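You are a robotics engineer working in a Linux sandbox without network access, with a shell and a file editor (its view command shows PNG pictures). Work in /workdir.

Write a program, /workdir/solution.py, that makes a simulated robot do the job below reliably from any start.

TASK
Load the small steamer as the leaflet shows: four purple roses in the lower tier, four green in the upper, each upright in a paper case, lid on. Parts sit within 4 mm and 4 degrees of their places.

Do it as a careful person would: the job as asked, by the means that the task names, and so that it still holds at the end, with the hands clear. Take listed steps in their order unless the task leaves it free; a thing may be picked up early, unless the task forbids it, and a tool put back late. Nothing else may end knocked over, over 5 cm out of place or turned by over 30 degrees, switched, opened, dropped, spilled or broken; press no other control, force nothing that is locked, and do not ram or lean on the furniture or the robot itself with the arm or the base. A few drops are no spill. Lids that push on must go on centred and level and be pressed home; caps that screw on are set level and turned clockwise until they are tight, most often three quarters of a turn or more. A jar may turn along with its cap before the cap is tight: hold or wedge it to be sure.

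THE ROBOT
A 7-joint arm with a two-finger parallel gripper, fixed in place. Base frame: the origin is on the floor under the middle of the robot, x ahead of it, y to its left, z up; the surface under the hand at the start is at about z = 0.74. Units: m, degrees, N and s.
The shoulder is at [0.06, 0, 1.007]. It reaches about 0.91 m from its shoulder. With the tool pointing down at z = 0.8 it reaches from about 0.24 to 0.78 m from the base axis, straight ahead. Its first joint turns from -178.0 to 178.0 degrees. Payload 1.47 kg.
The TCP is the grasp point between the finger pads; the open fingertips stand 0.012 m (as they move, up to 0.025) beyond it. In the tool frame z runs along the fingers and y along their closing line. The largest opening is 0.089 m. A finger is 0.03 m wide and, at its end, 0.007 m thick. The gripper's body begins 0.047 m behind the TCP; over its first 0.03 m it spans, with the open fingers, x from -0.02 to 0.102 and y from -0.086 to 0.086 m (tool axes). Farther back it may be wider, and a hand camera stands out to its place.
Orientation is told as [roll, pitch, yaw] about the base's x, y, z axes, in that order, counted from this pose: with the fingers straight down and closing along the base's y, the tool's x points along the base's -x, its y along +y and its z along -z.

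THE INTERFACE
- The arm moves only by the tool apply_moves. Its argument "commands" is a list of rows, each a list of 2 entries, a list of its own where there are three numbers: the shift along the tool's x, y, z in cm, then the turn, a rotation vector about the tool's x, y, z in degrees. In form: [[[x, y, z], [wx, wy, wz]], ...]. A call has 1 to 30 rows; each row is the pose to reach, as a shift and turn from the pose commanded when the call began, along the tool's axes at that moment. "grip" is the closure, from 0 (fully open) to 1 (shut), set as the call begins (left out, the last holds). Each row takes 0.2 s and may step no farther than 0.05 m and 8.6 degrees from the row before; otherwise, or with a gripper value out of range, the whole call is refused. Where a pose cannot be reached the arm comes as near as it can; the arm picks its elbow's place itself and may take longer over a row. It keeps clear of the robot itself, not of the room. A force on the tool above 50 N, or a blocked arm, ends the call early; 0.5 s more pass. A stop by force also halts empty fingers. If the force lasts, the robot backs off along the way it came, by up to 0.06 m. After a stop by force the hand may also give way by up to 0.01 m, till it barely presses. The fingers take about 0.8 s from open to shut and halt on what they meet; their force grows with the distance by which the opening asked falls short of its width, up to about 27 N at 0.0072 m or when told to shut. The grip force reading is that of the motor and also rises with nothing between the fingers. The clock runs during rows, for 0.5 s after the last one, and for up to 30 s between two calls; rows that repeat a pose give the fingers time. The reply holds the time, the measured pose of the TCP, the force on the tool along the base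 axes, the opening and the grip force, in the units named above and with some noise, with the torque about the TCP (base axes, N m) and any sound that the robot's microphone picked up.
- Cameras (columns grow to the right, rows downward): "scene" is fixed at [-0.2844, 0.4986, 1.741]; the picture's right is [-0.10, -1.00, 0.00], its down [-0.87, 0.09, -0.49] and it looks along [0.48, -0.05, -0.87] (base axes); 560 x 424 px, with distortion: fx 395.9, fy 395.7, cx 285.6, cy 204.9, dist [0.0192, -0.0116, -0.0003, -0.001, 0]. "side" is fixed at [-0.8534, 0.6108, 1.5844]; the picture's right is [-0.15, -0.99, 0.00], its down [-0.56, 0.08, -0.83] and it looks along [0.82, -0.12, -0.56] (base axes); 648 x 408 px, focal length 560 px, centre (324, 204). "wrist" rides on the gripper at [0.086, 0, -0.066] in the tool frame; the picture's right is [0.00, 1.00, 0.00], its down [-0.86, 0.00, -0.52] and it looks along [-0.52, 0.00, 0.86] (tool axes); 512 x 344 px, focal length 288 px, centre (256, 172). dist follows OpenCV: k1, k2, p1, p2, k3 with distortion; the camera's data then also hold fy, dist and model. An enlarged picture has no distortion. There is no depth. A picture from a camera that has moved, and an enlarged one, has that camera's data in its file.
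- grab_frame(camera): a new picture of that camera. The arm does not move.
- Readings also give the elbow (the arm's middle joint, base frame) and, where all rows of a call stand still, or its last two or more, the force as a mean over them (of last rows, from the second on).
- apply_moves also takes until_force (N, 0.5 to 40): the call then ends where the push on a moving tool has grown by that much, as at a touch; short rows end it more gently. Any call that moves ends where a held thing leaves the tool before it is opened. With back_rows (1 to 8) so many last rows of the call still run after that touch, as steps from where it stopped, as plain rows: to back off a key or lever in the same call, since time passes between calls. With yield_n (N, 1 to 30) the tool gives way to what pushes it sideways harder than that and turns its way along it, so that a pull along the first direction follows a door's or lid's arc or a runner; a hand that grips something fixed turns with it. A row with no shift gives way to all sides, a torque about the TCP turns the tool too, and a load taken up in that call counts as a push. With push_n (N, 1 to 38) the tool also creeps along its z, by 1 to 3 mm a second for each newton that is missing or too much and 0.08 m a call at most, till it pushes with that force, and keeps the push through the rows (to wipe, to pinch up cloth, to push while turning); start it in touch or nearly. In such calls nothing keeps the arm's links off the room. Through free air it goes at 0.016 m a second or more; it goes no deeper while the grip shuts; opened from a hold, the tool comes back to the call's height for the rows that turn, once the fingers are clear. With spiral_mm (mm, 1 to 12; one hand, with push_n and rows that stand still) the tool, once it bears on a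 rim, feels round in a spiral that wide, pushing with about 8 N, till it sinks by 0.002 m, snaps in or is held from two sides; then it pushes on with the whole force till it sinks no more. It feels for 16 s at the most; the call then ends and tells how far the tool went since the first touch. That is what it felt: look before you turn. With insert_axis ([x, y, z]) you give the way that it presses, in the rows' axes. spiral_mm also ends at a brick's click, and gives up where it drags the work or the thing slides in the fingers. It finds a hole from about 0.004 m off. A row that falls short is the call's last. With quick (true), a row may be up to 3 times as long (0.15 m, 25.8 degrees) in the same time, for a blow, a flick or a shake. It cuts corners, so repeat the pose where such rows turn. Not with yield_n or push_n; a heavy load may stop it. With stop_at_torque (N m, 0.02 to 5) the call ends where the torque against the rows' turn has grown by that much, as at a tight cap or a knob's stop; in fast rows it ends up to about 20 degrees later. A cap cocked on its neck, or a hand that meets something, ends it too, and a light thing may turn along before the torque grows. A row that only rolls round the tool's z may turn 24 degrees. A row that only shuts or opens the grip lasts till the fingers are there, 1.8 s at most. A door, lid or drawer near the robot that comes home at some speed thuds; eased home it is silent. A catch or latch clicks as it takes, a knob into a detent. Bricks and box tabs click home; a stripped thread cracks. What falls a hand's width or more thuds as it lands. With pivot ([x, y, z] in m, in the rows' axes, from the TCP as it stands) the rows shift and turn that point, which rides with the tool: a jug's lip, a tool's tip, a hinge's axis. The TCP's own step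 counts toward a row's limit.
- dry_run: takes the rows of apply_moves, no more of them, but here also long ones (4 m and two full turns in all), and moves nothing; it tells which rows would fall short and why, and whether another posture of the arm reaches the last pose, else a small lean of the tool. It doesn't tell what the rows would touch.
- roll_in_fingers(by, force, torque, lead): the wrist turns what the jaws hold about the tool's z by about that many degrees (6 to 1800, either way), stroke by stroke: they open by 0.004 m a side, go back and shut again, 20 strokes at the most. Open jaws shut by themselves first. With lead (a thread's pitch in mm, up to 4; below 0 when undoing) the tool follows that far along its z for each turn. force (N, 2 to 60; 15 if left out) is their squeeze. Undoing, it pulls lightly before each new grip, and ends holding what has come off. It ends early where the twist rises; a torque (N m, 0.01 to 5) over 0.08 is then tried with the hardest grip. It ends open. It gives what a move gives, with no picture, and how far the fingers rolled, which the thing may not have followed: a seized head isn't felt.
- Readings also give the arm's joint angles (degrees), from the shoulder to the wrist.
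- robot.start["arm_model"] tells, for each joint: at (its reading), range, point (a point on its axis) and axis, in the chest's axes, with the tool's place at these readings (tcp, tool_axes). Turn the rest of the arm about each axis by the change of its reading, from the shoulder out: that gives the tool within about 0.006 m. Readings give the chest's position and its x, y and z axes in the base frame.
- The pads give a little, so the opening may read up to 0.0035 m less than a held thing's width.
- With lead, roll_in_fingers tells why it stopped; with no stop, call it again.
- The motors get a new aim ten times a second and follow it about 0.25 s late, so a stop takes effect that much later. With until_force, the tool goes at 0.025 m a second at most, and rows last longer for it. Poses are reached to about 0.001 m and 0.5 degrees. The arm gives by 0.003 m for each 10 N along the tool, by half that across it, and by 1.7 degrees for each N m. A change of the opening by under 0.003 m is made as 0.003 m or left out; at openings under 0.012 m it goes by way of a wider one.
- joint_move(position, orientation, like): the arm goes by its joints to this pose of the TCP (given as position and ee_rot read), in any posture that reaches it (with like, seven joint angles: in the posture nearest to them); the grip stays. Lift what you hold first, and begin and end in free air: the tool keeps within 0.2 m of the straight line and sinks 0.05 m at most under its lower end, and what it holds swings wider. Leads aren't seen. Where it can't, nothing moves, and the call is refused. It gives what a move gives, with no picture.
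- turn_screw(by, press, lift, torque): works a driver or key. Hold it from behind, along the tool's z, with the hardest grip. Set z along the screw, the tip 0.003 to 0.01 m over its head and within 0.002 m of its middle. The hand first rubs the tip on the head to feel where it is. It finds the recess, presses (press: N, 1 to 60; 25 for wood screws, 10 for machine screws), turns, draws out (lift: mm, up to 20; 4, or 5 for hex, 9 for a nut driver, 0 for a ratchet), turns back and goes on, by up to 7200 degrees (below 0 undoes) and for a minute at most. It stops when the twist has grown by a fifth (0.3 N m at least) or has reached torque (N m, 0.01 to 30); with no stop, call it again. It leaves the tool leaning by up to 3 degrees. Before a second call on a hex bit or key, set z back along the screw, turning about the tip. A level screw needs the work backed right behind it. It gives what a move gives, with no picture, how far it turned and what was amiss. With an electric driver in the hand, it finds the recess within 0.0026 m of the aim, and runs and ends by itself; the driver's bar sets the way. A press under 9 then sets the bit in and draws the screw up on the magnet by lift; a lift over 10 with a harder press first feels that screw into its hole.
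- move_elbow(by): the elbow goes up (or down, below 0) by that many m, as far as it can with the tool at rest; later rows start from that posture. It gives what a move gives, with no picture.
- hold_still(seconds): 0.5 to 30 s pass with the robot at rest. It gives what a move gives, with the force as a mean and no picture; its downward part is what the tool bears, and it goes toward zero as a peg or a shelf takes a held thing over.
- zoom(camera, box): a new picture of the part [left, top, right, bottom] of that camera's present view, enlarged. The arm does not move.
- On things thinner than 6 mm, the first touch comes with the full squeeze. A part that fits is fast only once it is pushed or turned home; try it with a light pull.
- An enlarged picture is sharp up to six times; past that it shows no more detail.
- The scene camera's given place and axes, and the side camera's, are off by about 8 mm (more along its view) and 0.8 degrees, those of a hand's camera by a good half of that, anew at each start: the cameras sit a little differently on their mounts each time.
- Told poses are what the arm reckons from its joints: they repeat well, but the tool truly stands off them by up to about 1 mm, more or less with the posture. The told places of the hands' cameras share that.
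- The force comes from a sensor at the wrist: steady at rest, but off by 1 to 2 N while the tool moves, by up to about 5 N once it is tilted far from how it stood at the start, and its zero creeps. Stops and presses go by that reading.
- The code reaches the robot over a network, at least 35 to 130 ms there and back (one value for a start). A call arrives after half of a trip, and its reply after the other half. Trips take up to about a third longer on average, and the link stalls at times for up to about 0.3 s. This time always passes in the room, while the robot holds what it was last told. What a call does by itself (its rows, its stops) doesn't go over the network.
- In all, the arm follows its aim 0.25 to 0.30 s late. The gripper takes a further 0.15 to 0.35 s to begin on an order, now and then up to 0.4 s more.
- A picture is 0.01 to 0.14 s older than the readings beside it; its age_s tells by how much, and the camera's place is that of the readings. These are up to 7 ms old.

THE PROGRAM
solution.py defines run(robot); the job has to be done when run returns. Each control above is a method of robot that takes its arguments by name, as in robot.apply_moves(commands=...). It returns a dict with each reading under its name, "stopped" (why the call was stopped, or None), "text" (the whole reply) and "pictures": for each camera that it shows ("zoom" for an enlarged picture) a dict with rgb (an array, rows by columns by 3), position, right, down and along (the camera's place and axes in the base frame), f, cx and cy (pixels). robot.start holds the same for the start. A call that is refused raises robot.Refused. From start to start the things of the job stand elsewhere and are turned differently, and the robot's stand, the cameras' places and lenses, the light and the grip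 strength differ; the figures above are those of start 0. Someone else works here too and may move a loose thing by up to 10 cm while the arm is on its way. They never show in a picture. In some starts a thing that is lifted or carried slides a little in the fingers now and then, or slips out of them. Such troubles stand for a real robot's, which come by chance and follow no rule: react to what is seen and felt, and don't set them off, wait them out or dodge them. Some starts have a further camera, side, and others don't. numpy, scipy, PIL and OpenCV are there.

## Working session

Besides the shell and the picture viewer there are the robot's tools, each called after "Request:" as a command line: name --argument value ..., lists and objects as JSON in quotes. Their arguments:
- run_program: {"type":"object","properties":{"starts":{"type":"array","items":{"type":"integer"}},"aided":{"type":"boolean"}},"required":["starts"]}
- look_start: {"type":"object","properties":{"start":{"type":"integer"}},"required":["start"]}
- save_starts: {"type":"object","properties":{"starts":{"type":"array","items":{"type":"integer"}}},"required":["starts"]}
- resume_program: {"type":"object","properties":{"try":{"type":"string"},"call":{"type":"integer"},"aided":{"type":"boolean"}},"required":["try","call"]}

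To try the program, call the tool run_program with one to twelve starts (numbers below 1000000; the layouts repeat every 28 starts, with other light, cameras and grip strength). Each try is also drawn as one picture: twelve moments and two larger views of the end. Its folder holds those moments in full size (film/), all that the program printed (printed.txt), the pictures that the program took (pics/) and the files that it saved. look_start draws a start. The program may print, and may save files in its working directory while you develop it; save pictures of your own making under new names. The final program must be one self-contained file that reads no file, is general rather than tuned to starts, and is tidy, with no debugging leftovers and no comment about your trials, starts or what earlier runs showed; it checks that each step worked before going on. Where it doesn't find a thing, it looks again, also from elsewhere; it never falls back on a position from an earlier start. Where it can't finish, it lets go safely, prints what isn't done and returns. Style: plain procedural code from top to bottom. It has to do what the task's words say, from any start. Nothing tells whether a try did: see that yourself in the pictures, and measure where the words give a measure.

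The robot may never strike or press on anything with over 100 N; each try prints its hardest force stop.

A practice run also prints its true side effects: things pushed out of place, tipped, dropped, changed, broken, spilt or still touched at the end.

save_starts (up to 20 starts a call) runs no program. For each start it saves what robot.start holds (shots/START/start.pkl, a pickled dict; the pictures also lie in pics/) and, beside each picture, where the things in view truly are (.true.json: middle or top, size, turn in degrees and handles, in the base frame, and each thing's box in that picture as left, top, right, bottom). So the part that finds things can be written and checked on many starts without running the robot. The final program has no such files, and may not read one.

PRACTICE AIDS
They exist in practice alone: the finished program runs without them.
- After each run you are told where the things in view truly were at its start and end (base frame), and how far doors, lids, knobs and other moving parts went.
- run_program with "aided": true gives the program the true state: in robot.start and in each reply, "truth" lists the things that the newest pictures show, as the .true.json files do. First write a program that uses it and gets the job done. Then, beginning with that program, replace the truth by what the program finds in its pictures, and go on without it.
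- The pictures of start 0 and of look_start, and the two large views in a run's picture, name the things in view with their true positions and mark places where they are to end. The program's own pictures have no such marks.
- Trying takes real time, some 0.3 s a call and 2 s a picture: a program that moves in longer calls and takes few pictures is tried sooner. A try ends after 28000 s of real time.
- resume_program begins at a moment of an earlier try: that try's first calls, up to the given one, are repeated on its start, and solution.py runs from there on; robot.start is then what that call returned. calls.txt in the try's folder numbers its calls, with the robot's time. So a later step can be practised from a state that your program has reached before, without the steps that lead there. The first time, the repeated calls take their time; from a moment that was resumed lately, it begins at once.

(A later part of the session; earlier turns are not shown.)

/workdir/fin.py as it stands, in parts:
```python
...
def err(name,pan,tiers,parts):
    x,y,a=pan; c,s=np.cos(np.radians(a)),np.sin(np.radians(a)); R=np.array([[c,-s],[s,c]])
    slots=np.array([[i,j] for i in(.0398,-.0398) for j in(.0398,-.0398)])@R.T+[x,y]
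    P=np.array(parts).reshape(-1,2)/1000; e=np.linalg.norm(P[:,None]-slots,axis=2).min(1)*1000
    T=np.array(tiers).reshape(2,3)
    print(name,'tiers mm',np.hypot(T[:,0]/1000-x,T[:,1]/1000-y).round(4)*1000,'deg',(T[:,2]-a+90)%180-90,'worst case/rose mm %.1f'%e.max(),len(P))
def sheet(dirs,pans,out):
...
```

Request:
run_program --starts '[139,167,142,143,144,145,146,147,148,149,150,151]'

```text
start 139: the program ran to its end; ended at 1187 s after 560 calls; force stops 0; side effects: none; picture: runs/053_start139/film.png
truly, at the start (base frame, m): small steamer pan middle [0.618, -0.103, 0.77], turned -5.0 degrees; small steamer tier middle [0.638, 0.146, 0.776], turned -105.0 degrees; paper case middle [0.408, 0.059, 0.748], turned -77.0 degrees; purple dough rose middle [0.45, -0.252, 0.758], turned 14.0 degrees; paper case middle [0.475, 0.188, 0.748], turned 81.0 degrees; purple dough rose middle [0.578, -0.535, 0.758], turned -67.0 degrees; paper case middle [0.597, 0.364, 0.748], turned 90.0 degrees; purple dough rose middle [0.466, -0.399, 0.758], turned -90.0 degrees; paper case middle [0.373, 0.479, 0.748], turned 114.0 degrees; purple dough rose middle [0.353, -0.403, 0.758], turned -110.0 degrees; small steamer tier middle [0.62, -0.337, 0.776], turned -88.0 degrees; paper case middle [0.325, 0.05, 0.748], turned -82.0 degrees; green dough rose middle [0.358, -0.248, 0.758], turned -41.0 degrees; paper case middle [0.344, 0.2, 0.748], turned -174.0 degrees; green dough rose middle [0.457, -0.328, 0.758], turned -154.0 degrees; paper case middle [0.507, 0.473, 0.748], turned 161.0 degrees
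truly, at the end (base frame, m): small steamer pan middle [0.618, -0.104, 0.77], turned -5.0 degrees; small steamer tier middle [0.619, -0.104, 0.886], turned 176.0 degrees; paper case middle [0.576, -0.141, 0.873], turned 48.0 degrees; purple dough rose middle [0.582, -0.061, 0.825], turned 52.0 degrees; paper case middle [0.655, -0.146, 0.873], turned 80.0 degrees; purple dough rose middle [0.654, -0.146, 0.825], turned -69.0 degrees; paper case middle [0.661, -0.066, 0.812], turned 133.0 degrees; purple dough rose middle [0.661, -0.067, 0.825], turned 15.0 degrees; paper case middle [0.583, -0.061, 0.812], turned 139.0 degrees; purple dough rose middle [0.574, -0.14, 0.825], turned -25.0 degrees; small steamer tier middle [0.619, -0.104, 0.825], turned -5.0 degrees; paper case middle [0.582, -0.061, 0.873], turned 124.0 degrees; green dough rose middle [0.581, -0.061, 0.886], turned 80.0 degrees; paper case middle [0.661, -0.066, 0.873], turned -83.0 degrees; green dough rose middle [0.575, -0.139, 0.886], turned 152.0 degrees; paper case middle [0.654, -0.147, 0.812], turned 58.0 degrees
The steamer is loaded.

start 167: the program ran to its end; ended at 1206 s after 558 calls; force stops 0; side effects: none; picture: runs/053_start167/film.png
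truly, at the start (base frame, m): small steamer pan middle [0.618, -0.103, 0.77], turned -5.0 degrees; small steamer tier middle [0.638, 0.146, 0.776], turned -105.0 degrees; paper case middle [0.408, 0.059, 0.748], turned -77.0 degrees; purple dough rose middle [0.45, -0.252, 0.758], turned 14.0 degrees; paper case middle [0.475, 0.188, 0.748], turned 81.0 degrees; purple dough rose middle [0.578, -0.535, 0.758], turned -67.0 degrees; paper case middle [0.597, 0.364, 0.748], turned 90.0 degrees; purple dough rose middle [0.466, -0.399, 0.758], turned -90.0 degrees; paper case middle [0.373, 0.479, 0.748], turned 114.0 degrees; purple dough rose middle [0.353, -0.403, 0.758], turned -110.0 degrees; small steamer tier middle [0.62, -0.337, 0.776], turned -88.0 degrees; paper case middle [0.325, 0.05, 0.748], turned -82.0 degrees; green dough rose middle [0.358, -0.248, 0.758], turned -41.0 degrees; paper case middle [0.344, 0.2, 0.748], turned -174.0 degrees; green dough rose middle [0.457, -0.328, 0.758], turned -154.0 degrees; paper case middle [0.507, 0.473, 0.748], turned 161.0 degrees
truly, at the end (base frame, m): small steamer pan middle [0.618, -0.103, 0.77], turned -5.0 degrees; small steamer tier middle [0.618, -0.103, 0.886], turned 175.0 degrees; paper case middle [0.575, -0.139, 0.873], turned 48.0 degrees; purple dough rose middle [0.582, -0.059, 0.825], turned 52.0 degrees; paper case middle [0.655, -0.147, 0.873], turned 80.0 degrees; purple dough rose middle [0.661, -0.068, 0.825], turned -57.0 degrees; paper case middle [0.66, -0.067, 0.812], turned 110.0 degrees; purple dough rose middle [0.653, -0.146, 0.825], turned -83.0 degrees; paper case middle [0.582, -0.06, 0.812], turned 145.0 degrees; purple dough rose middle [0.574, -0.138, 0.825], turned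 -18.0 degrees; small steamer tier middle [0.618, -0.104, 0.825], turned -5.0 degrees; paper case middle [0.583, -0.06, 0.873], turned 125.0 degrees; green dough rose middle [0.582, -0.059, 0.886], turned -69.0 degrees; paper case middle [0.661, -0.067, 0.873], turned 49.0 degrees; green dough rose middle [0.575, -0.14, 0.886], turned 54.0 degrees; paper case middle [0.654, -0.146, 0.812], turned 55.0 degrees
Setback: the paper case is not in the hand
Setback: the purple rose is not in the hand
Setback: the paper case is not in the hand
The steamer is loaded.

start 142: the program ran to its end; ended at 1103 s after 543 calls; force stops 0; side effects: none; picture: runs/053_start142/film.png
truly, at the start (base frame, m): small steamer pan middle [0.595, 0.458, 0.77], turned -45.0 degrees; small steamer tier middle [0.392, 0.614, 0.776], turned -43.0 degrees; paper case middle [0.332, 0.437, 0.748], turned -41.0 degrees; purple dough rose middle [0.677, 0.028, 0.758], turned 148.0 degrees; paper case middle [0.292, 0.512, 0.748], turned -37.0 degrees; purple dough rose middle [0.634, 0.184, 0.758], turned -53.0 degrees; paper case middle [0.219, 0.585, 0.748], turned -11.0 degrees; purple dough rose middle [0.872, 0.121, 0.758], turned 55.0 degrees; paper case middle [0.031, 0.66, 0.748], turned 21.0 degrees; purple dough rose middle [0.837, 0.055, 0.758], turned 44.0 degrees; small steamer tier middle [0.752, 0.25, 0.776], turned -45.0 degrees; paper case middle [0.248, 0.414, 0.748], turned -144.0 degrees; green dough rose middle [0.565, 0.224, 0.758], turned -80.0 degrees; paper case middle [0.242, 0.742, 0.748], turned 130.0 degrees; green dough rose middle [0.501, 0.132, 0.758], turned 127.0 degrees; paper case middle [0.146, 0.495, 0.748], turned -7.0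 degrees
truly, at the end (base frame, m): small steamer pan middle [0.595, 0.458, 0.77], turned -45.0 degrees; small steamer tier middle [0.596, 0.459, 0.886], turned -46.0 degrees; paper case middle [0.597, 0.513, 0.873], turned 56.0 degrees; purple dough rose middle [0.595, 0.403, 0.825], turned 176.0 degrees; paper case middle [0.65, 0.455, 0.873], turned -160.0 degrees; purple dough rose middle [0.54, 0.458, 0.825], turned 20.0 degrees; paper case middle [0.539, 0.46, 0.812], turned 104.0 degrees; paper case middle [0.595, 0.403, 0.812], turned -160.0 degrees; purple dough rose middle [0.651, 0.458, 0.825], turned 30.0 degrees; small steamer tier middle [0.596, 0.458, 0.825], turned -46.0 degrees; paper case middle [0.54, 0.459, 0.873], turned 15.0 degrees; green dough rose middle [0.595, 0.401, 0.886], turned -98.0 degrees; paper case middle [0.651, 0.456, 0.812], turned 7.0 degrees; green dough rose middle [0.539, 0.458, 0.886], turned 152.0 degrees; paper case middle [0.594, 0.402, 0.873], turned -177.0 degrees; green dough rose middle [0.596, 0.512, 0.886], turned 124.0 degrees
The steamer is loaded.

start 143: the program ran to its end; ended at 1330 s after 622 calls; force stops 0; side effects: none; picture: runs/053_start143/film.png
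truly, at the start (base frame, m): small steamer pan middle [0.733, 0.076, 0.77], turned -95.0 degrees; small steamer tier middle [0.728, 0.337, 0.776], turned -97.0 degrees; paper case middle [0.575, 0.231, 0.748], turned -22.0 degrees; purple dough rose middle [0.43, -0.108, 0.758], turned -103.0 degrees; paper case middle [0.453, 0.577, 0.748], turned 17.0 degrees; purple dough rose middle [0.565, -0.115, 0.758], turned -10.0 degrees; paper case middle [0.62, 0.647, 0.748], turned 85.0 degrees; purple dough rose middle [0.49, -0.453, 0.758], turned -96.0 degrees; paper case middle [0.579, 0.366, 0.748], turned 111.0 degrees; purple dough rose middle [0.443, -0.233, 0.758], turned 64.0 degrees; small steamer tier middle [0.715, -0.24, 0.776], turned -89.0 degrees; paper case middle [0.485, 0.209, 0.748], turned 85.0 degrees; green dough rose middle [0.546, -0.231, 0.758], turned -73.0 degrees; paper case middle [0.449, 0.302, 0.748], turned 57.0 degrees; green dough rose middle [0.515, -0.314, 0.758], turned 47.0 degrees; paper case middle [0.453, 0.395, 0.748], turned -70.0 degrees
truly, at the end (base frame, m): small steamer pan middle [0.733, 0.076, 0.77], turned -95.0 degrees; small steamer tier middle [0.734, 0.075, 0.886], turned -95.0 degrees; paper case middle [0.692, 0.039, 0.812], turned -140.0 degrees; purple dough rose middle [0.692, 0.039, 0.825], turned 180.0 degrees; paper case middle [0.777, 0.111, 0.812], turned -24.0 degrees; purple dough rose middle [0.77, 0.033, 0.825], turned -94.0 degrees; paper case middle [0.769, 0.034, 0.812], turned -34.0 degrees; purple dough rose middle [0.776, 0.111, 0.825], turned -8.0 degrees; paper case middle [0.777, 0.111, 0.873], turned -88.0 degrees; purple dough rose middle [0.698, 0.119, 0.825], turned -68.0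 degrees; small steamer tier middle [0.734, 0.075, 0.825], turned -95.0 degrees; paper case middle [0.689, 0.039, 0.873], turned -140.0 degrees; green dough rose middle [0.698, 0.117, 0.886], turned 48.0 degrees; paper case middle [0.696, 0.117, 0.873], turned 94.0 degrees; green dough rose middle [0.77, 0.032, 0.886], turned 6.0 degrees; paper case middle [0.769, 0.032, 0.873], turned 93.0 degrees
Setback: the paper case is not in the hand
Setback: the tier has moved
Setback: the tier is not in the hand
Setback: the paper case is not in the hand
Setback: the paper case is not in the hand
Setback: the green rose is not in the hand
The steamer is loaded.

start 144: the program ran to its end; ended at 1117 s after 528 calls; force stops 0; side effects: none; picture: runs/053_start144/film.png
truly, at the start (base frame, m): small steamer pan middle [0.525, 0.513, 0.77], turned -44.0 degrees; small steamer tier middle [0.327, 0.674, 0.776], turned -45.0 degrees; paper case middle [0.461, 0.182, 0.748], turned -156.0 degrees; purple dough rose middle [0.605, 0.264, 0.758], turned 19.0 degrees; paper case middle [0.021, 0.697, 0.748], turned -52.0 degrees; purple dough rose middle [0.638, 0.082, 0.758], turned -124.0 degrees; paper case middle [0.13, 0.745, 0.748], turned 77.0 degrees; purple dough rose middle [0.664, 0.156, 0.758], turned -150.0 degrees; paper case middle [0.155, 0.592, 0.748], turned 40.0 degrees; purple dough rose middle [0.741, 0.119, 0.758], turned -80.0 degrees; small steamer tier middle [0.864, 0.249, 0.776], turned 138.0 degrees; paper case middle [0.26, 0.415, 0.748], turned -87.0 degrees; green dough rose middle [0.721, 0.401, 0.758], turned -162.0 degrees; paper case middle [0.322, 0.489, 0.748], turned -41.0 degrees; green dough rose middle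 [0.524, 0.123, 0.758], turned 91.0 degrees; paper case middle [-0.032, 0.626, 0.748], turned -47.0 degrees
truly, at the end (base frame, m): small steamer pan middle [0.524, 0.513, 0.77], turned -45.0 degrees; small steamer tier middle [0.525, 0.514, 0.886], turned -45.0 degrees; paper case middle [0.523, 0.456, 0.873], turned 165.0 degrees; purple dough rose middle [0.467, 0.513, 0.825], turned 48.0 degrees; paper case middle [0.58, 0.515, 0.812], turned -138.0 degrees; purple dough rose middle [0.523, 0.457, 0.825], turned 139.0 degrees; paper case middle [0.523, 0.57, 0.812], turned 110.0 degrees; purple dough rose middle [0.58, 0.513, 0.825], turned 137.0 degrees; paper case middle [0.523, 0.457, 0.812], turned -134.0 degrees; purple dough rose middle [0.523, 0.57, 0.825], turned -3.0 degrees; small steamer tier middle [0.524, 0.514, 0.825], turned 135.0 degrees; paper case middle [0.467, 0.513, 0.873], turned -38.0 degrees; green dough rose middle [0.525, 0.57, 0.886], turned -117.0 degrees; paper case middle [0.58, 0.512, 0.873], turned -28.0 degrees; green dough rose middle [0.525, 0.457, 0.886], turned 120.0 degrees; paper case middle [0.47, 0.513, 0.812], turned 33.0 degrees
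The steamer is loaded.

start 145: the program ran to its end; ended at 1192 s after 565 calls; force stops 0; side effects: none; picture: runs/053_start145/film.png
truly, at the start (base frame, m): small steamer pan middle [0.55, 0.386, 0.77], turned -46.0 degrees; small steamer tier middle [0.353, 0.563, 0.776], turned -41.0 degrees; paper case middle [0.323, 0.323, 0.748], turned 52.0 degrees; purple dough rose middle [0.63, 0.131, 0.758], turned -38.0 degrees; paper case middle [0.267, 0.439, 0.748], turned 6.0 degrees; purple dough rose middle [0.658, -0.016, 0.758], turned -36.0 degrees; paper case middle [0.047, 0.463, 0.748], turned -131.0 degrees; purple dough rose middle [0.751, -0.18, 0.758], turned -80.0 degrees; paper case middle [0.167, 0.481, 0.748], turned -33.0 degrees; purple dough rose middle [0.531, 0.154, 0.758], turned 72.0 degrees; small steamer tier middle [0.81, 0.11, 0.776], turned -129.0 degrees; paper case middle [0.235, 0.266, 0.748], turned 35.0 degrees; green dough rose middle [0.343, 0.092, 0.758], turned -47.0 degrees; paper case middle [0.168, 0.321, 0.748], turned -30.0 degrees; green dough rose middle [0.495, 0.086, 0.758], turned 158.0 degrees; paper case middle [0.115, 0.406, 0.748], turned -19.0 degrees
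truly, at the end (base frame, m): small steamer pan middle [0.551, 0.386, 0.77], turned -46.0 degrees; small steamer tier middle [0.552, 0.386, 0.886], turned -46.0 degrees; paper case middle [0.495, 0.387, 0.812], turned -102.0 degrees; purple dough rose middle [0.549, 0.329, 0.825], turned -13.0 degrees; paper case middle [0.55, 0.33, 0.812], turned -86.0 degrees; purple dough rose middle [0.553, 0.441, 0.825], turned 20.0 degrees; paper case middle [0.55, 0.33, 0.873], turned -14.0 degrees; purple dough rose middle [0.607, 0.385, 0.825], turned -68.0 degrees; paper case middle [0.552, 0.441, 0.812], turned -90.0 degrees; purple dough rose middle [0.495, 0.387, 0.825], turned 138.0 degrees; small steamer tier middle [0.551, 0.385, 0.825], turned -46.0 degrees; paper case middle [0.494, 0.387, 0.873], turned 125.0 degrees; green dough rose middle [0.494, 0.386, 0.886], turned -25.0 degrees; paper case middle [0.551, 0.441, 0.873], turned -91.0 degrees; green dough rose middle [0.55, 0.329, 0.886], turned -112.0 degrees; paper case middle [0.606, 0.385, 0.873], turned -27.0 degrees
Setback: the paper case is not in the hand
Setback: the purple rose is not in the hand
Setback: something is in the way in the tier
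Setback: the paper case is not in the hand
The steamer is loaded.

start 146: the program ran to its end; ended at 1145 s after 538 calls; force stops 0; side effects: none; picture: runs/053_start146/film.png
truly, at the start (base frame, m): small steamer pan middle [0.552, 0.385, 0.77], turned -47.0 degrees; small steamer tier middle [0.339, 0.551, 0.776], turned -57.0 degrees; paper case middle [0.28, 0.277, 0.748], turned -30.0 degrees; purple dough rose middle [0.506, 0.079, 0.758], turned -36.0 degrees; paper case middle [0.277, 0.385, 0.748], turned -42.0 degrees; purple dough rose middle [0.576, 0.135, 0.758], turned -59.0 degrees; paper case middle [0.148, 0.496, 0.748], turned -9.0 degrees; purple dough rose middle [0.659, -0.086, 0.758], turned 150.0 degrees; paper case middle [0.203, 0.677, 0.748], turned -132.0 degrees; purple dough rose middle [0.84, -0.096, 0.758], turned -11.0 degrees; small steamer tier middle [0.769, 0.087, 0.776], turned 139.0 degrees; paper case middle [0.119, 0.4, 0.748], turned 53.0 degrees; green dough rose middle [0.483, -0.005, 0.758], turned 64.0 degrees; paper case middle [0.169, 0.331, 0.748], turned -24.0 degrees; green dough rose middle [0.557, 0.033, 0.758], turned -127.0 degrees; paper case middle [0.045, 0.545, 0.748], turned 155.0 degrees
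truly, at the end (base frame, m): small steamer pan middle [0.552, 0.385, 0.77], turned -47.0 degrees; small steamer tier middle [0.553, 0.384, 0.886], turned 134.0 degrees; paper case middle [0.551, 0.329, 0.873], turned -92.0 degrees; purple dough rose middle [0.495, 0.385, 0.825], turned 70.0 degrees; paper case middle [0.608, 0.384, 0.873], turned -33.0 degrees; paper case middle [0.551, 0.33, 0.812], turned -116.0 degrees; purple dough rose middle [0.553, 0.441, 0.825], turned -83.0 degrees; paper case middle [0.608, 0.382, 0.812], turned 107.0 degrees; small steamer tier middle [0.552, 0.384, 0.825], turned 134.0 degrees; paper case middle [0.552, 0.441, 0.873], turned 140.0 degrees; green dough rose middle [0.496, 0.386, 0.886], turned 107.0 degrees; paper case middle [0.496, 0.386, 0.873], turned 169.0 degrees; green dough rose middle [0.553, 0.329, 0.886], turned -144.0 degrees; paper case middle [0.553, 0.441, 0.812], turned -169.0 degrees; green dough rose middle [0.553, 0.443, 0.886], turned -75.0 degrees; paper case middle [0.497, 0.385, 0.812], turned 88.0 degrees
Setback: the purple rose has moved
The steamer is loaded.

start 147: the program ran to its end; ended at 1159 s after 540 calls; force stops 0; side effects: none; picture: runs/053_start147/film.png
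truly, at the start (base frame, m): small steamer pan middle [0.594, 0.437, 0.77], turned -42.0 degrees; small steamer tier middle [0.381, 0.619, 0.776], turned -47.0 degrees; paper case middle [0.341, 0.432, 0.748], turned -177.0 degrees; purple dough rose middle [0.61, 0.212, 0.758], turned 23.0 degrees; paper case middle [0.249, 0.782, 0.748], turned -94.0 degrees; purple dough rose middle [0.709, 0.12, 0.758], turned 153.0 degrees; paper case middle [0.253, 0.531, 0.748], turned -127.0 degrees; purple dough rose middle [0.716, -0.117, 0.758], turned 110.0 degrees; paper case middle [0.208, 0.69, 0.748], turned 167.0 degrees; purple dough rose middle [0.86, 0.021, 0.758], turned 142.0 degrees; small steamer tier middle [0.797, 0.256, 0.776], turned -51.0 degrees; paper case middle [0.3, 0.329, 0.748], turned -48.0 degrees; green dough rose middle [0.527, 0.174, 0.758], turned -126.0 degrees; paper case middle [0.225, 0.386, 0.748], turned 33.0 degrees; green dough rose middle [0.608, 0.054, 0.758], turned 37.0 degrees; paper case middle [0.166, 0.489, 0.748], turned -29.0 degrees
truly, at the end (base frame, m): small steamer pan middle [0.594, 0.437, 0.77], turned -42.0 degrees; small steamer tier middle [0.594, 0.438, 0.886], turned -43.0 degrees; paper case middle [0.65, 0.44, 0.873], turned -175.0 degrees; purple dough rose middle [0.537, 0.435, 0.825], turned 60.0 degrees; paper case middle [0.651, 0.439, 0.812], turned -135.0 degrees; purple dough rose middle [0.595, 0.38, 0.825], turned 50.0 degrees; paper case middle [0.538, 0.436, 0.812], turned 0.0 degrees; purple dough rose middle [0.592, 0.494, 0.825], turned -135.0 degrees; paper case middle [0.592, 0.493, 0.812], turned -125.0 degrees; purple dough rose middle [0.651, 0.438, 0.825], turned 132.0 degrees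; small steamer tier middle [0.594, 0.437, 0.825], turned -43.0 degrees; paper case middle [0.539, 0.435, 0.873], turned 155.0 degrees; green dough rose middle [0.537, 0.436, 0.886], turned -33.0 degrees; paper case middle [0.596, 0.382, 0.873], turned -49.0 degrees; green dough rose middle [0.596, 0.382, 0.886], turned -22.0 degrees; paper case middle [0.593, 0.494, 0.873], turned 55.0 degrees
Setback: the purple rose has slid in the fingers
The steamer is loaded.

start 148: the program ran to its end; ended at 1104 s after 539 calls; force stops 0; side effects: none; picture: runs/053_start148/film.png
truly, at the start (base frame, m): small steamer pan middle [0.555, 0.513, 0.77], turned 134.0 degrees; small steamer tier middle [0.348, 0.678, 0.776], turned -51.0 degrees; paper case middle [0.284, 0.457, 0.748], turned -90.0 degrees; purple dough rose middle [0.622, 0.136, 0.758], turned -2.0 degrees; paper case middle [0.187, 0.491, 0.748], turned -42.0 degrees; purple dough rose middle [0.518, 0.216, 0.758], turned 68.0 degrees; paper case middle [0.161, 0.577, 0.748], turned -27.0 degrees; purple dough rose middle [0.516, 0.112, 0.758], turned 107.0 degrees; paper case middle [0.184, 0.81, 0.748], turned -120.0 degrees; purple dough rose middle [0.741, -0.046, 0.758], turned 42.0 degrees; small steamer tier middle [0.705, 0.324, 0.776], turned 40.0 degrees; paper case middle [0.24, 0.361, 0.748], turned 58.0 degrees; green dough rose middle [0.422, 0.157, 0.758], turned 130.0 degrees; paper case middle [0.067, 0.702, 0.748], turned 124.0 degrees; green dough rose middle [0.705, 0.114, 0.758], turned 71.0 degrees; paper case middle [0.052, 0.57, 0.748], turned -131.0 degrees
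truly, at the end (base frame, m): small steamer pan middle [0.555, 0.513, 0.77], turned 134.0 degrees; small steamer tier middle [0.556, 0.513, 0.886], turned -45.0 degrees; paper case middle [0.612, 0.513, 0.873], turned 143.0 degrees; purple dough rose middle [0.555, 0.457, 0.825], turned 31.0 degrees; paper case middle [0.5, 0.512, 0.873], turned 69.0 degrees; purple dough rose middle [0.612, 0.513, 0.825], turned 108.0 degrees; paper case middle [0.556, 0.458, 0.812], turned 163.0 degrees; purple dough rose middle [0.499, 0.514, 0.825], turned -151.0 degrees; paper case middle [0.556, 0.568, 0.812], turned -91.0 degrees; purple dough rose middle [0.555, 0.569, 0.825], turned 142.0 degrees; small steamer tier middle [0.555, 0.513, 0.825], turned -45.0 degrees; paper case middle [0.556, 0.457, 0.873], turned -94.0 degrees; green dough rose middle [0.555, 0.456, 0.886], turned 64.0 degrees; paper case middle [0.611, 0.513, 0.812], turned 37.0 degrees; green dough rose middle [0.612, 0.512, 0.886], turned 102.0 degrees; paper case middle [0.554, 0.569, 0.873], turned 174.0 degrees
Setback: the purple rose is not in the hand
Setback: the tier is not in the hand
The steamer is loaded.

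start 149: the program ran to its end; ended at 1093 s after 487 calls; force stops 0; side effects: none; picture: runs/053_start149/film.png
truly, at the start (base frame, m): small steamer pan middle [0.525, 0.417, 0.77], turned -43.0 degrees; small steamer tier middle [0.303, 0.758, 0.776], turned -146.0 degrees; paper case middle [0.14, 0.443, 0.748], turned -156.0 degrees; purple dough rose middle [0.582, 0.157, 0.758], turned -146.0 degrees; paper case middle [0.169, 0.539, 0.748], turned 102.0 degrees; purple dough rose middle [0.616, -0.013, 0.758], turned 142.0 degrees; paper case middle [-0.08, 0.637, 0.748], turned -143.0 degrees; purple dough rose middle [0.798, -0.08, 0.758], turned 150.0 degrees; paper case middle [0.092, 0.601, 0.748], turned -7.0 degrees; purple dough rose middle [0.715, 0.066, 0.758], turned -146.0 degrees; small steamer tier middle [0.783, 0.233, 0.776], turned -42.0 degrees; paper case middle [0.204, 0.366, 0.748], turned -33.0 degrees; green dough rose middle [0.519, 0.207, 0.758], turned 23.0 degrees; paper case middle [0.342, 0.516, 0.748], turned -71.0 degrees; green dough rose middle [0.422, 0.156, 0.758], turned 29.0 degrees; paper case middle [0.012, 0.554, 0.748], turned 27.0 degrees
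truly, at the end (base frame, m): small steamer pan middle [0.525, 0.417, 0.77], turned -43.0 degrees; small steamer tier middle [0.526, 0.418, 0.886], turned 136.0 degrees; paper case middle [0.527, 0.362, 0.873], turned 109.0 degrees; purple dough rose middle [0.469, 0.415, 0.825], turned -80.0 degrees; paper case middle [0.525, 0.474, 0.873], turned 147.0 degrees; purple dough rose middle [0.527, 0.36, 0.825], turned 76.0 degrees; paper case middle [0.523, 0.474, 0.812], turned -152.0 degrees; paper case middle [0.527, 0.362, 0.812], turned -147.0 degrees; purple dough rose middle [0.523, 0.475, 0.825], turned -59.0 degrees; small steamer tier middle [0.525, 0.418, 0.825], turned -43.0 degrees; paper case middle [0.47, 0.417, 0.873], turned 158.0 degrees; green dough rose middle [0.524, 0.474, 0.886], turned 138.0 degrees; paper case middle [0.469, 0.415, 0.812], turned 61.0 degrees; green dough rose middle [0.47, 0.417, 0.886], turned 98.0 degrees; paper case middle [0.582, 0.419, 0.873], turned -33.0 degrees; green dough rose middle [0.526, 0.361, 0.886], turned -97.0 degrees
The steamer is loaded.

start 150: the program ran to its end; ended at 1094 s after 480 calls; force stops 0; side effects: none; picture: runs/053_start150/film.png
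truly, at the start (base frame, m): small steamer pan middle [0.615, 0.021, 0.77], turned -87.0 degrees; small steamer tier middle [0.667, 0.389, 0.776], turned -98.0 degrees; paper case middle [0.315, 0.28, 0.748], turned -88.0 degrees; purple dough rose middle [0.378, -0.29, 0.758], turned -162.0 degrees; paper case middle [0.41, 0.186, 0.748], turned 99.0 degrees; purple dough rose middle [0.604, -0.487, 0.758], turned 167.0 degrees; paper case middle [0.5, 0.344, 0.748], turned 66.0 degrees; purple dough rose middle [0.332, -0.412, 0.758], turned 52.0 degrees; paper case middle [0.5, 0.588, 0.748], turned -55.0 degrees; purple dough rose middle [0.515, -0.39, 0.758], turned -25.0 degrees; small steamer tier middle [0.66, -0.245, 0.776], turned -90.0 degrees; paper case middle [0.628, 0.202, 0.748], turned -107.0 degrees; green dough rose middle [0.509, -0.476, 0.758], turned 79.0 degrees; paper case middle [0.509, 0.426, 0.748], turned 5.0 degrees; green dough rose middle [0.479, -0.199, 0.758], turned -127.0 degrees; paper case middle [0.402, 0.357, 0.748], turned 108.0 degrees
truly, at the end (base frame, m): small steamer pan middle [0.615, 0.021, 0.77], turned -87.0 degrees; small steamer tier middle [0.615, 0.021, 0.886], turned 94.0 degrees; paper case middle [0.573, 0.058, 0.873], turned -77.0 degrees; purple dough rose middle [0.573, 0.058, 0.825], turned -32.0 degrees; paper case middle [0.579, -0.022, 0.873], turned -135.0 degrees; purple dough rose middle [0.657, -0.017, 0.825], turned 164.0 degrees; paper case middle [0.656, -0.016, 0.873], turned 31.0 degrees; purple dough rose middle [0.578, -0.022, 0.825], turned 37.0 degrees; paper case middle [0.657, -0.016, 0.812], turned -151.0 degrees; purple dough rose middle [0.651, 0.063, 0.825], turned 63.0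 degrees; small steamer tier middle [0.615, 0.021, 0.825], turned -86.0 degrees; paper case middle [0.573, 0.057, 0.812], turned 83.0 degrees; green dough rose middle [0.657, -0.018, 0.886], turned 91.0 degrees; paper case middle [0.578, -0.021, 0.812], turned -166.0 degrees; green dough rose middle [0.577, -0.022, 0.886], turned 67.0 degrees; paper case middle [0.652, 0.063, 0.873], turned 44.0 degrees
The steamer is loaded.

start 151: the program ran to its end; ended at 1011 s after 473 calls; force stops 0; side effects: none; picture: runs/053_start151/film.png
truly, at the start (base frame, m): small steamer pan middle [0.496, 0.47, 0.77], turned 44.0 degrees; small steamer tier middle [0.265, 0.761, 0.776], turned -140.0 degrees; paper case middle [0.403, 0.672, 0.748], turned 157.0 degrees; purple dough rose middle [0.419, 0.242, 0.758], turned -75.0 degrees; paper case middle [0.329, 0.602, 0.748], turned 172.0 degrees; purple dough rose middle [0.525, 0.201, 0.758], turned 69.0 degrees; paper case middle [0.15, 0.575, 0.748], turned -15.0 degrees; purple dough rose middle [0.614, 0.021, 0.758], turned 58.0 degrees; paper case middle [0.016, 0.744, 0.748], turned 100.0 degrees; purple dough rose middle [0.748, 0.047, 0.758], turned -179.0 degrees; small steamer tier middle [0.668, 0.315, 0.776], turned -38.0 degrees; paper case middle [0.27, 0.524, 0.748], turned 36.0 degrees; green dough rose middle [0.379, 0.156, 0.758], turned -163.0 degrees; paper case middle [0.189, 0.43, 0.748], turned -14.0 degrees; green dough rose middle [0.458, 0.122, 0.758], turned 21.0 degrees; paper case middle [0.039, 0.639, 0.748], turned -31.0 degrees
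truly, at the end (base frame, m): small steamer pan middle [0.497, 0.47, 0.77], turned 44.0 degrees; small steamer tier middle [0.498, 0.47, 0.886], turned -137.0 degrees; paper case middle [0.498, 0.527, 0.812], turned 157.0 degrees; purple dough rose middle [0.494, 0.413, 0.825], turned -6.0 degrees; paper case middle [0.495, 0.414, 0.812], turned -24.0 degrees; purple dough rose middle [0.441, 0.471, 0.825], turned -89.0 degrees; paper case middle [0.553, 0.468, 0.873], turned -153.0 degrees; purple dough rose middle [0.552, 0.467, 0.825], turned 78.0 degrees; paper case middle [0.552, 0.468, 0.812], turned 1.0 degrees; purple dough rose middle [0.498, 0.526, 0.825], turned -92.0 degrees; small steamer tier middle [0.497, 0.469, 0.825], turned 43.0 degrees; paper case middle [0.441, 0.472, 0.873], turned -167.0 degrees; green dough rose middle [0.495, 0.413, 0.886], turned -74.0 degrees; paper case middle [0.496, 0.415, 0.873], turned 106.0 degrees; green dough rose middle [0.44, 0.472, 0.886], turned 49.0 degrees; paper case middle [0.5, 0.526, 0.873], turned -14.0 degrees
The steamer is loaded.
```

```bash
cd /workdir && cat > f53.py <<'E'
from fin import *
D={
139:((.618,-.104,-5),[619,-104,176,619,-104,-5],[576,-141,582,-61,655,-146,654,-146,661,-66,661,-67,583,-61,574,-140,582,-61,581,-61,661,-66,575,-139,654,-147]),
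167:((.618,-.103,-5),[618,-103,175,618,-104,-5],[575,-139,582,-59,655,-147,661,-68,660,-67,653,-146,582,-60,574,-138,583,-60,582,-59,661,-67,575,-140,654,-146]),
142:((.595,.458,-45),[596,459,-46,596,458,-46],[597,513,595,403,650,455,540,458,539,460,595,403,651,458,540,459,595,401,651,456,539,458,594,402,596,512]),
143:((.733,.076,-95),[734,75,-95,734,75,-95],[692,39,692,39,777,111,770,33,769,34,776,111,777,111,698,119,689,39,698,117,696,117,770,32,769,32]),
144:((.524,.513,-45),[525,514,-45,524,514,135],[523,456,467,513,580,515,523,457,523,570,580,513,523,457,523,570,467,513,525,570,580,512,525,457,470,513]),
145:((.551,.386,-46),[552,386,-46,551,385,-46],[495,387,549,329,550,330,553,441,550,330,607,385,552,441,495,387,494,387,494,386,551,441,550,329,606,385]),
146:((.552,.385,-47),[553,384,134,552,384,134],[551,329,495,385,608,384,551,330,553,441,608,382,552,441,496,386,496,386,553,329,553,441,553,443,497,385]),
147:((.594,.437,-42),[594,438,-43,594,437,-43],[650,440,537,435,651,439,595,380,538,436,592,494,592,493,651,438,539,435,537,436,596,382,596,382,593,494]),
148:((.555,.513,134),[556,513,-45,555,513,-45],[612,513,555,457,500,512,612,513,556,458,499,514,556,568,555,569,556,457,555,456,611,513,612,512,554,569]),
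149:((.525,.417,-43),[526,418,136,525,418,-43],[527,362,469,415,525,474,527,360,523,474,527,362,523,475,470,417,524,474,469,415,470,417,582,419,526,361]),
150:((.615,.021,-87),[615,21,94,615,21,-86],[573,58,573,58,579,-22,657,-17,656,-16,578,-22,657,-16,651,63,573,57,657,-18,578,-21,577,-22,652,63]),
151:((.497,.47,44),[498,470,-137,497,469,43],[498,527,494,413,495,414,441,471,553,468,552,467,552,468,498,526,441,472,495,413,496,415,440,472,500,526])}
for k,v in D.items(): err(k,*v)
sheet([f'runs/053_start{k}' for k in D],[v[0] for v in D.values()],'v/end53.png')
E
python3 f53.py
```

```text
139 tiers mm [1. 1.] deg [1 0] worst case/rose mm 1.8 13
167 tiers mm [0. 1.] deg [0 0] worst case/rose mm 1.5 13
142 tiers mm [1.4 1. ] deg [-1 -1] worst case/rose mm 3.3 13
143 tiers mm [1.4 1.4] deg [0 0] worst case/rose mm 2.4 13
144 tiers mm [1.4 1. ] deg [0 0] worst case/rose mm 2.3 13
145 tiers mm [1. 1.] deg [0 0] worst case/rose mm 1.6 13
146 tiers mm [1.4 1. ] deg [1 1] worst case/rose mm 3.0 13
147 tiers mm [1. 0.] deg [-1 -1] worst case/rose mm 2.1 13
148 tiers mm [1. 0.] deg [1 1] worst case/rose mm 2.4 13
149 tiers mm [1.4 1. ] deg [-1  0] worst case/rose mm 2.3 13
150 tiers mm [0. 0.] deg [1 1] worst case/rose mm 2.0 13
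151 tiers mm [1. 1.] deg [-1 -1] worst case/rose mm 2.4 13
```

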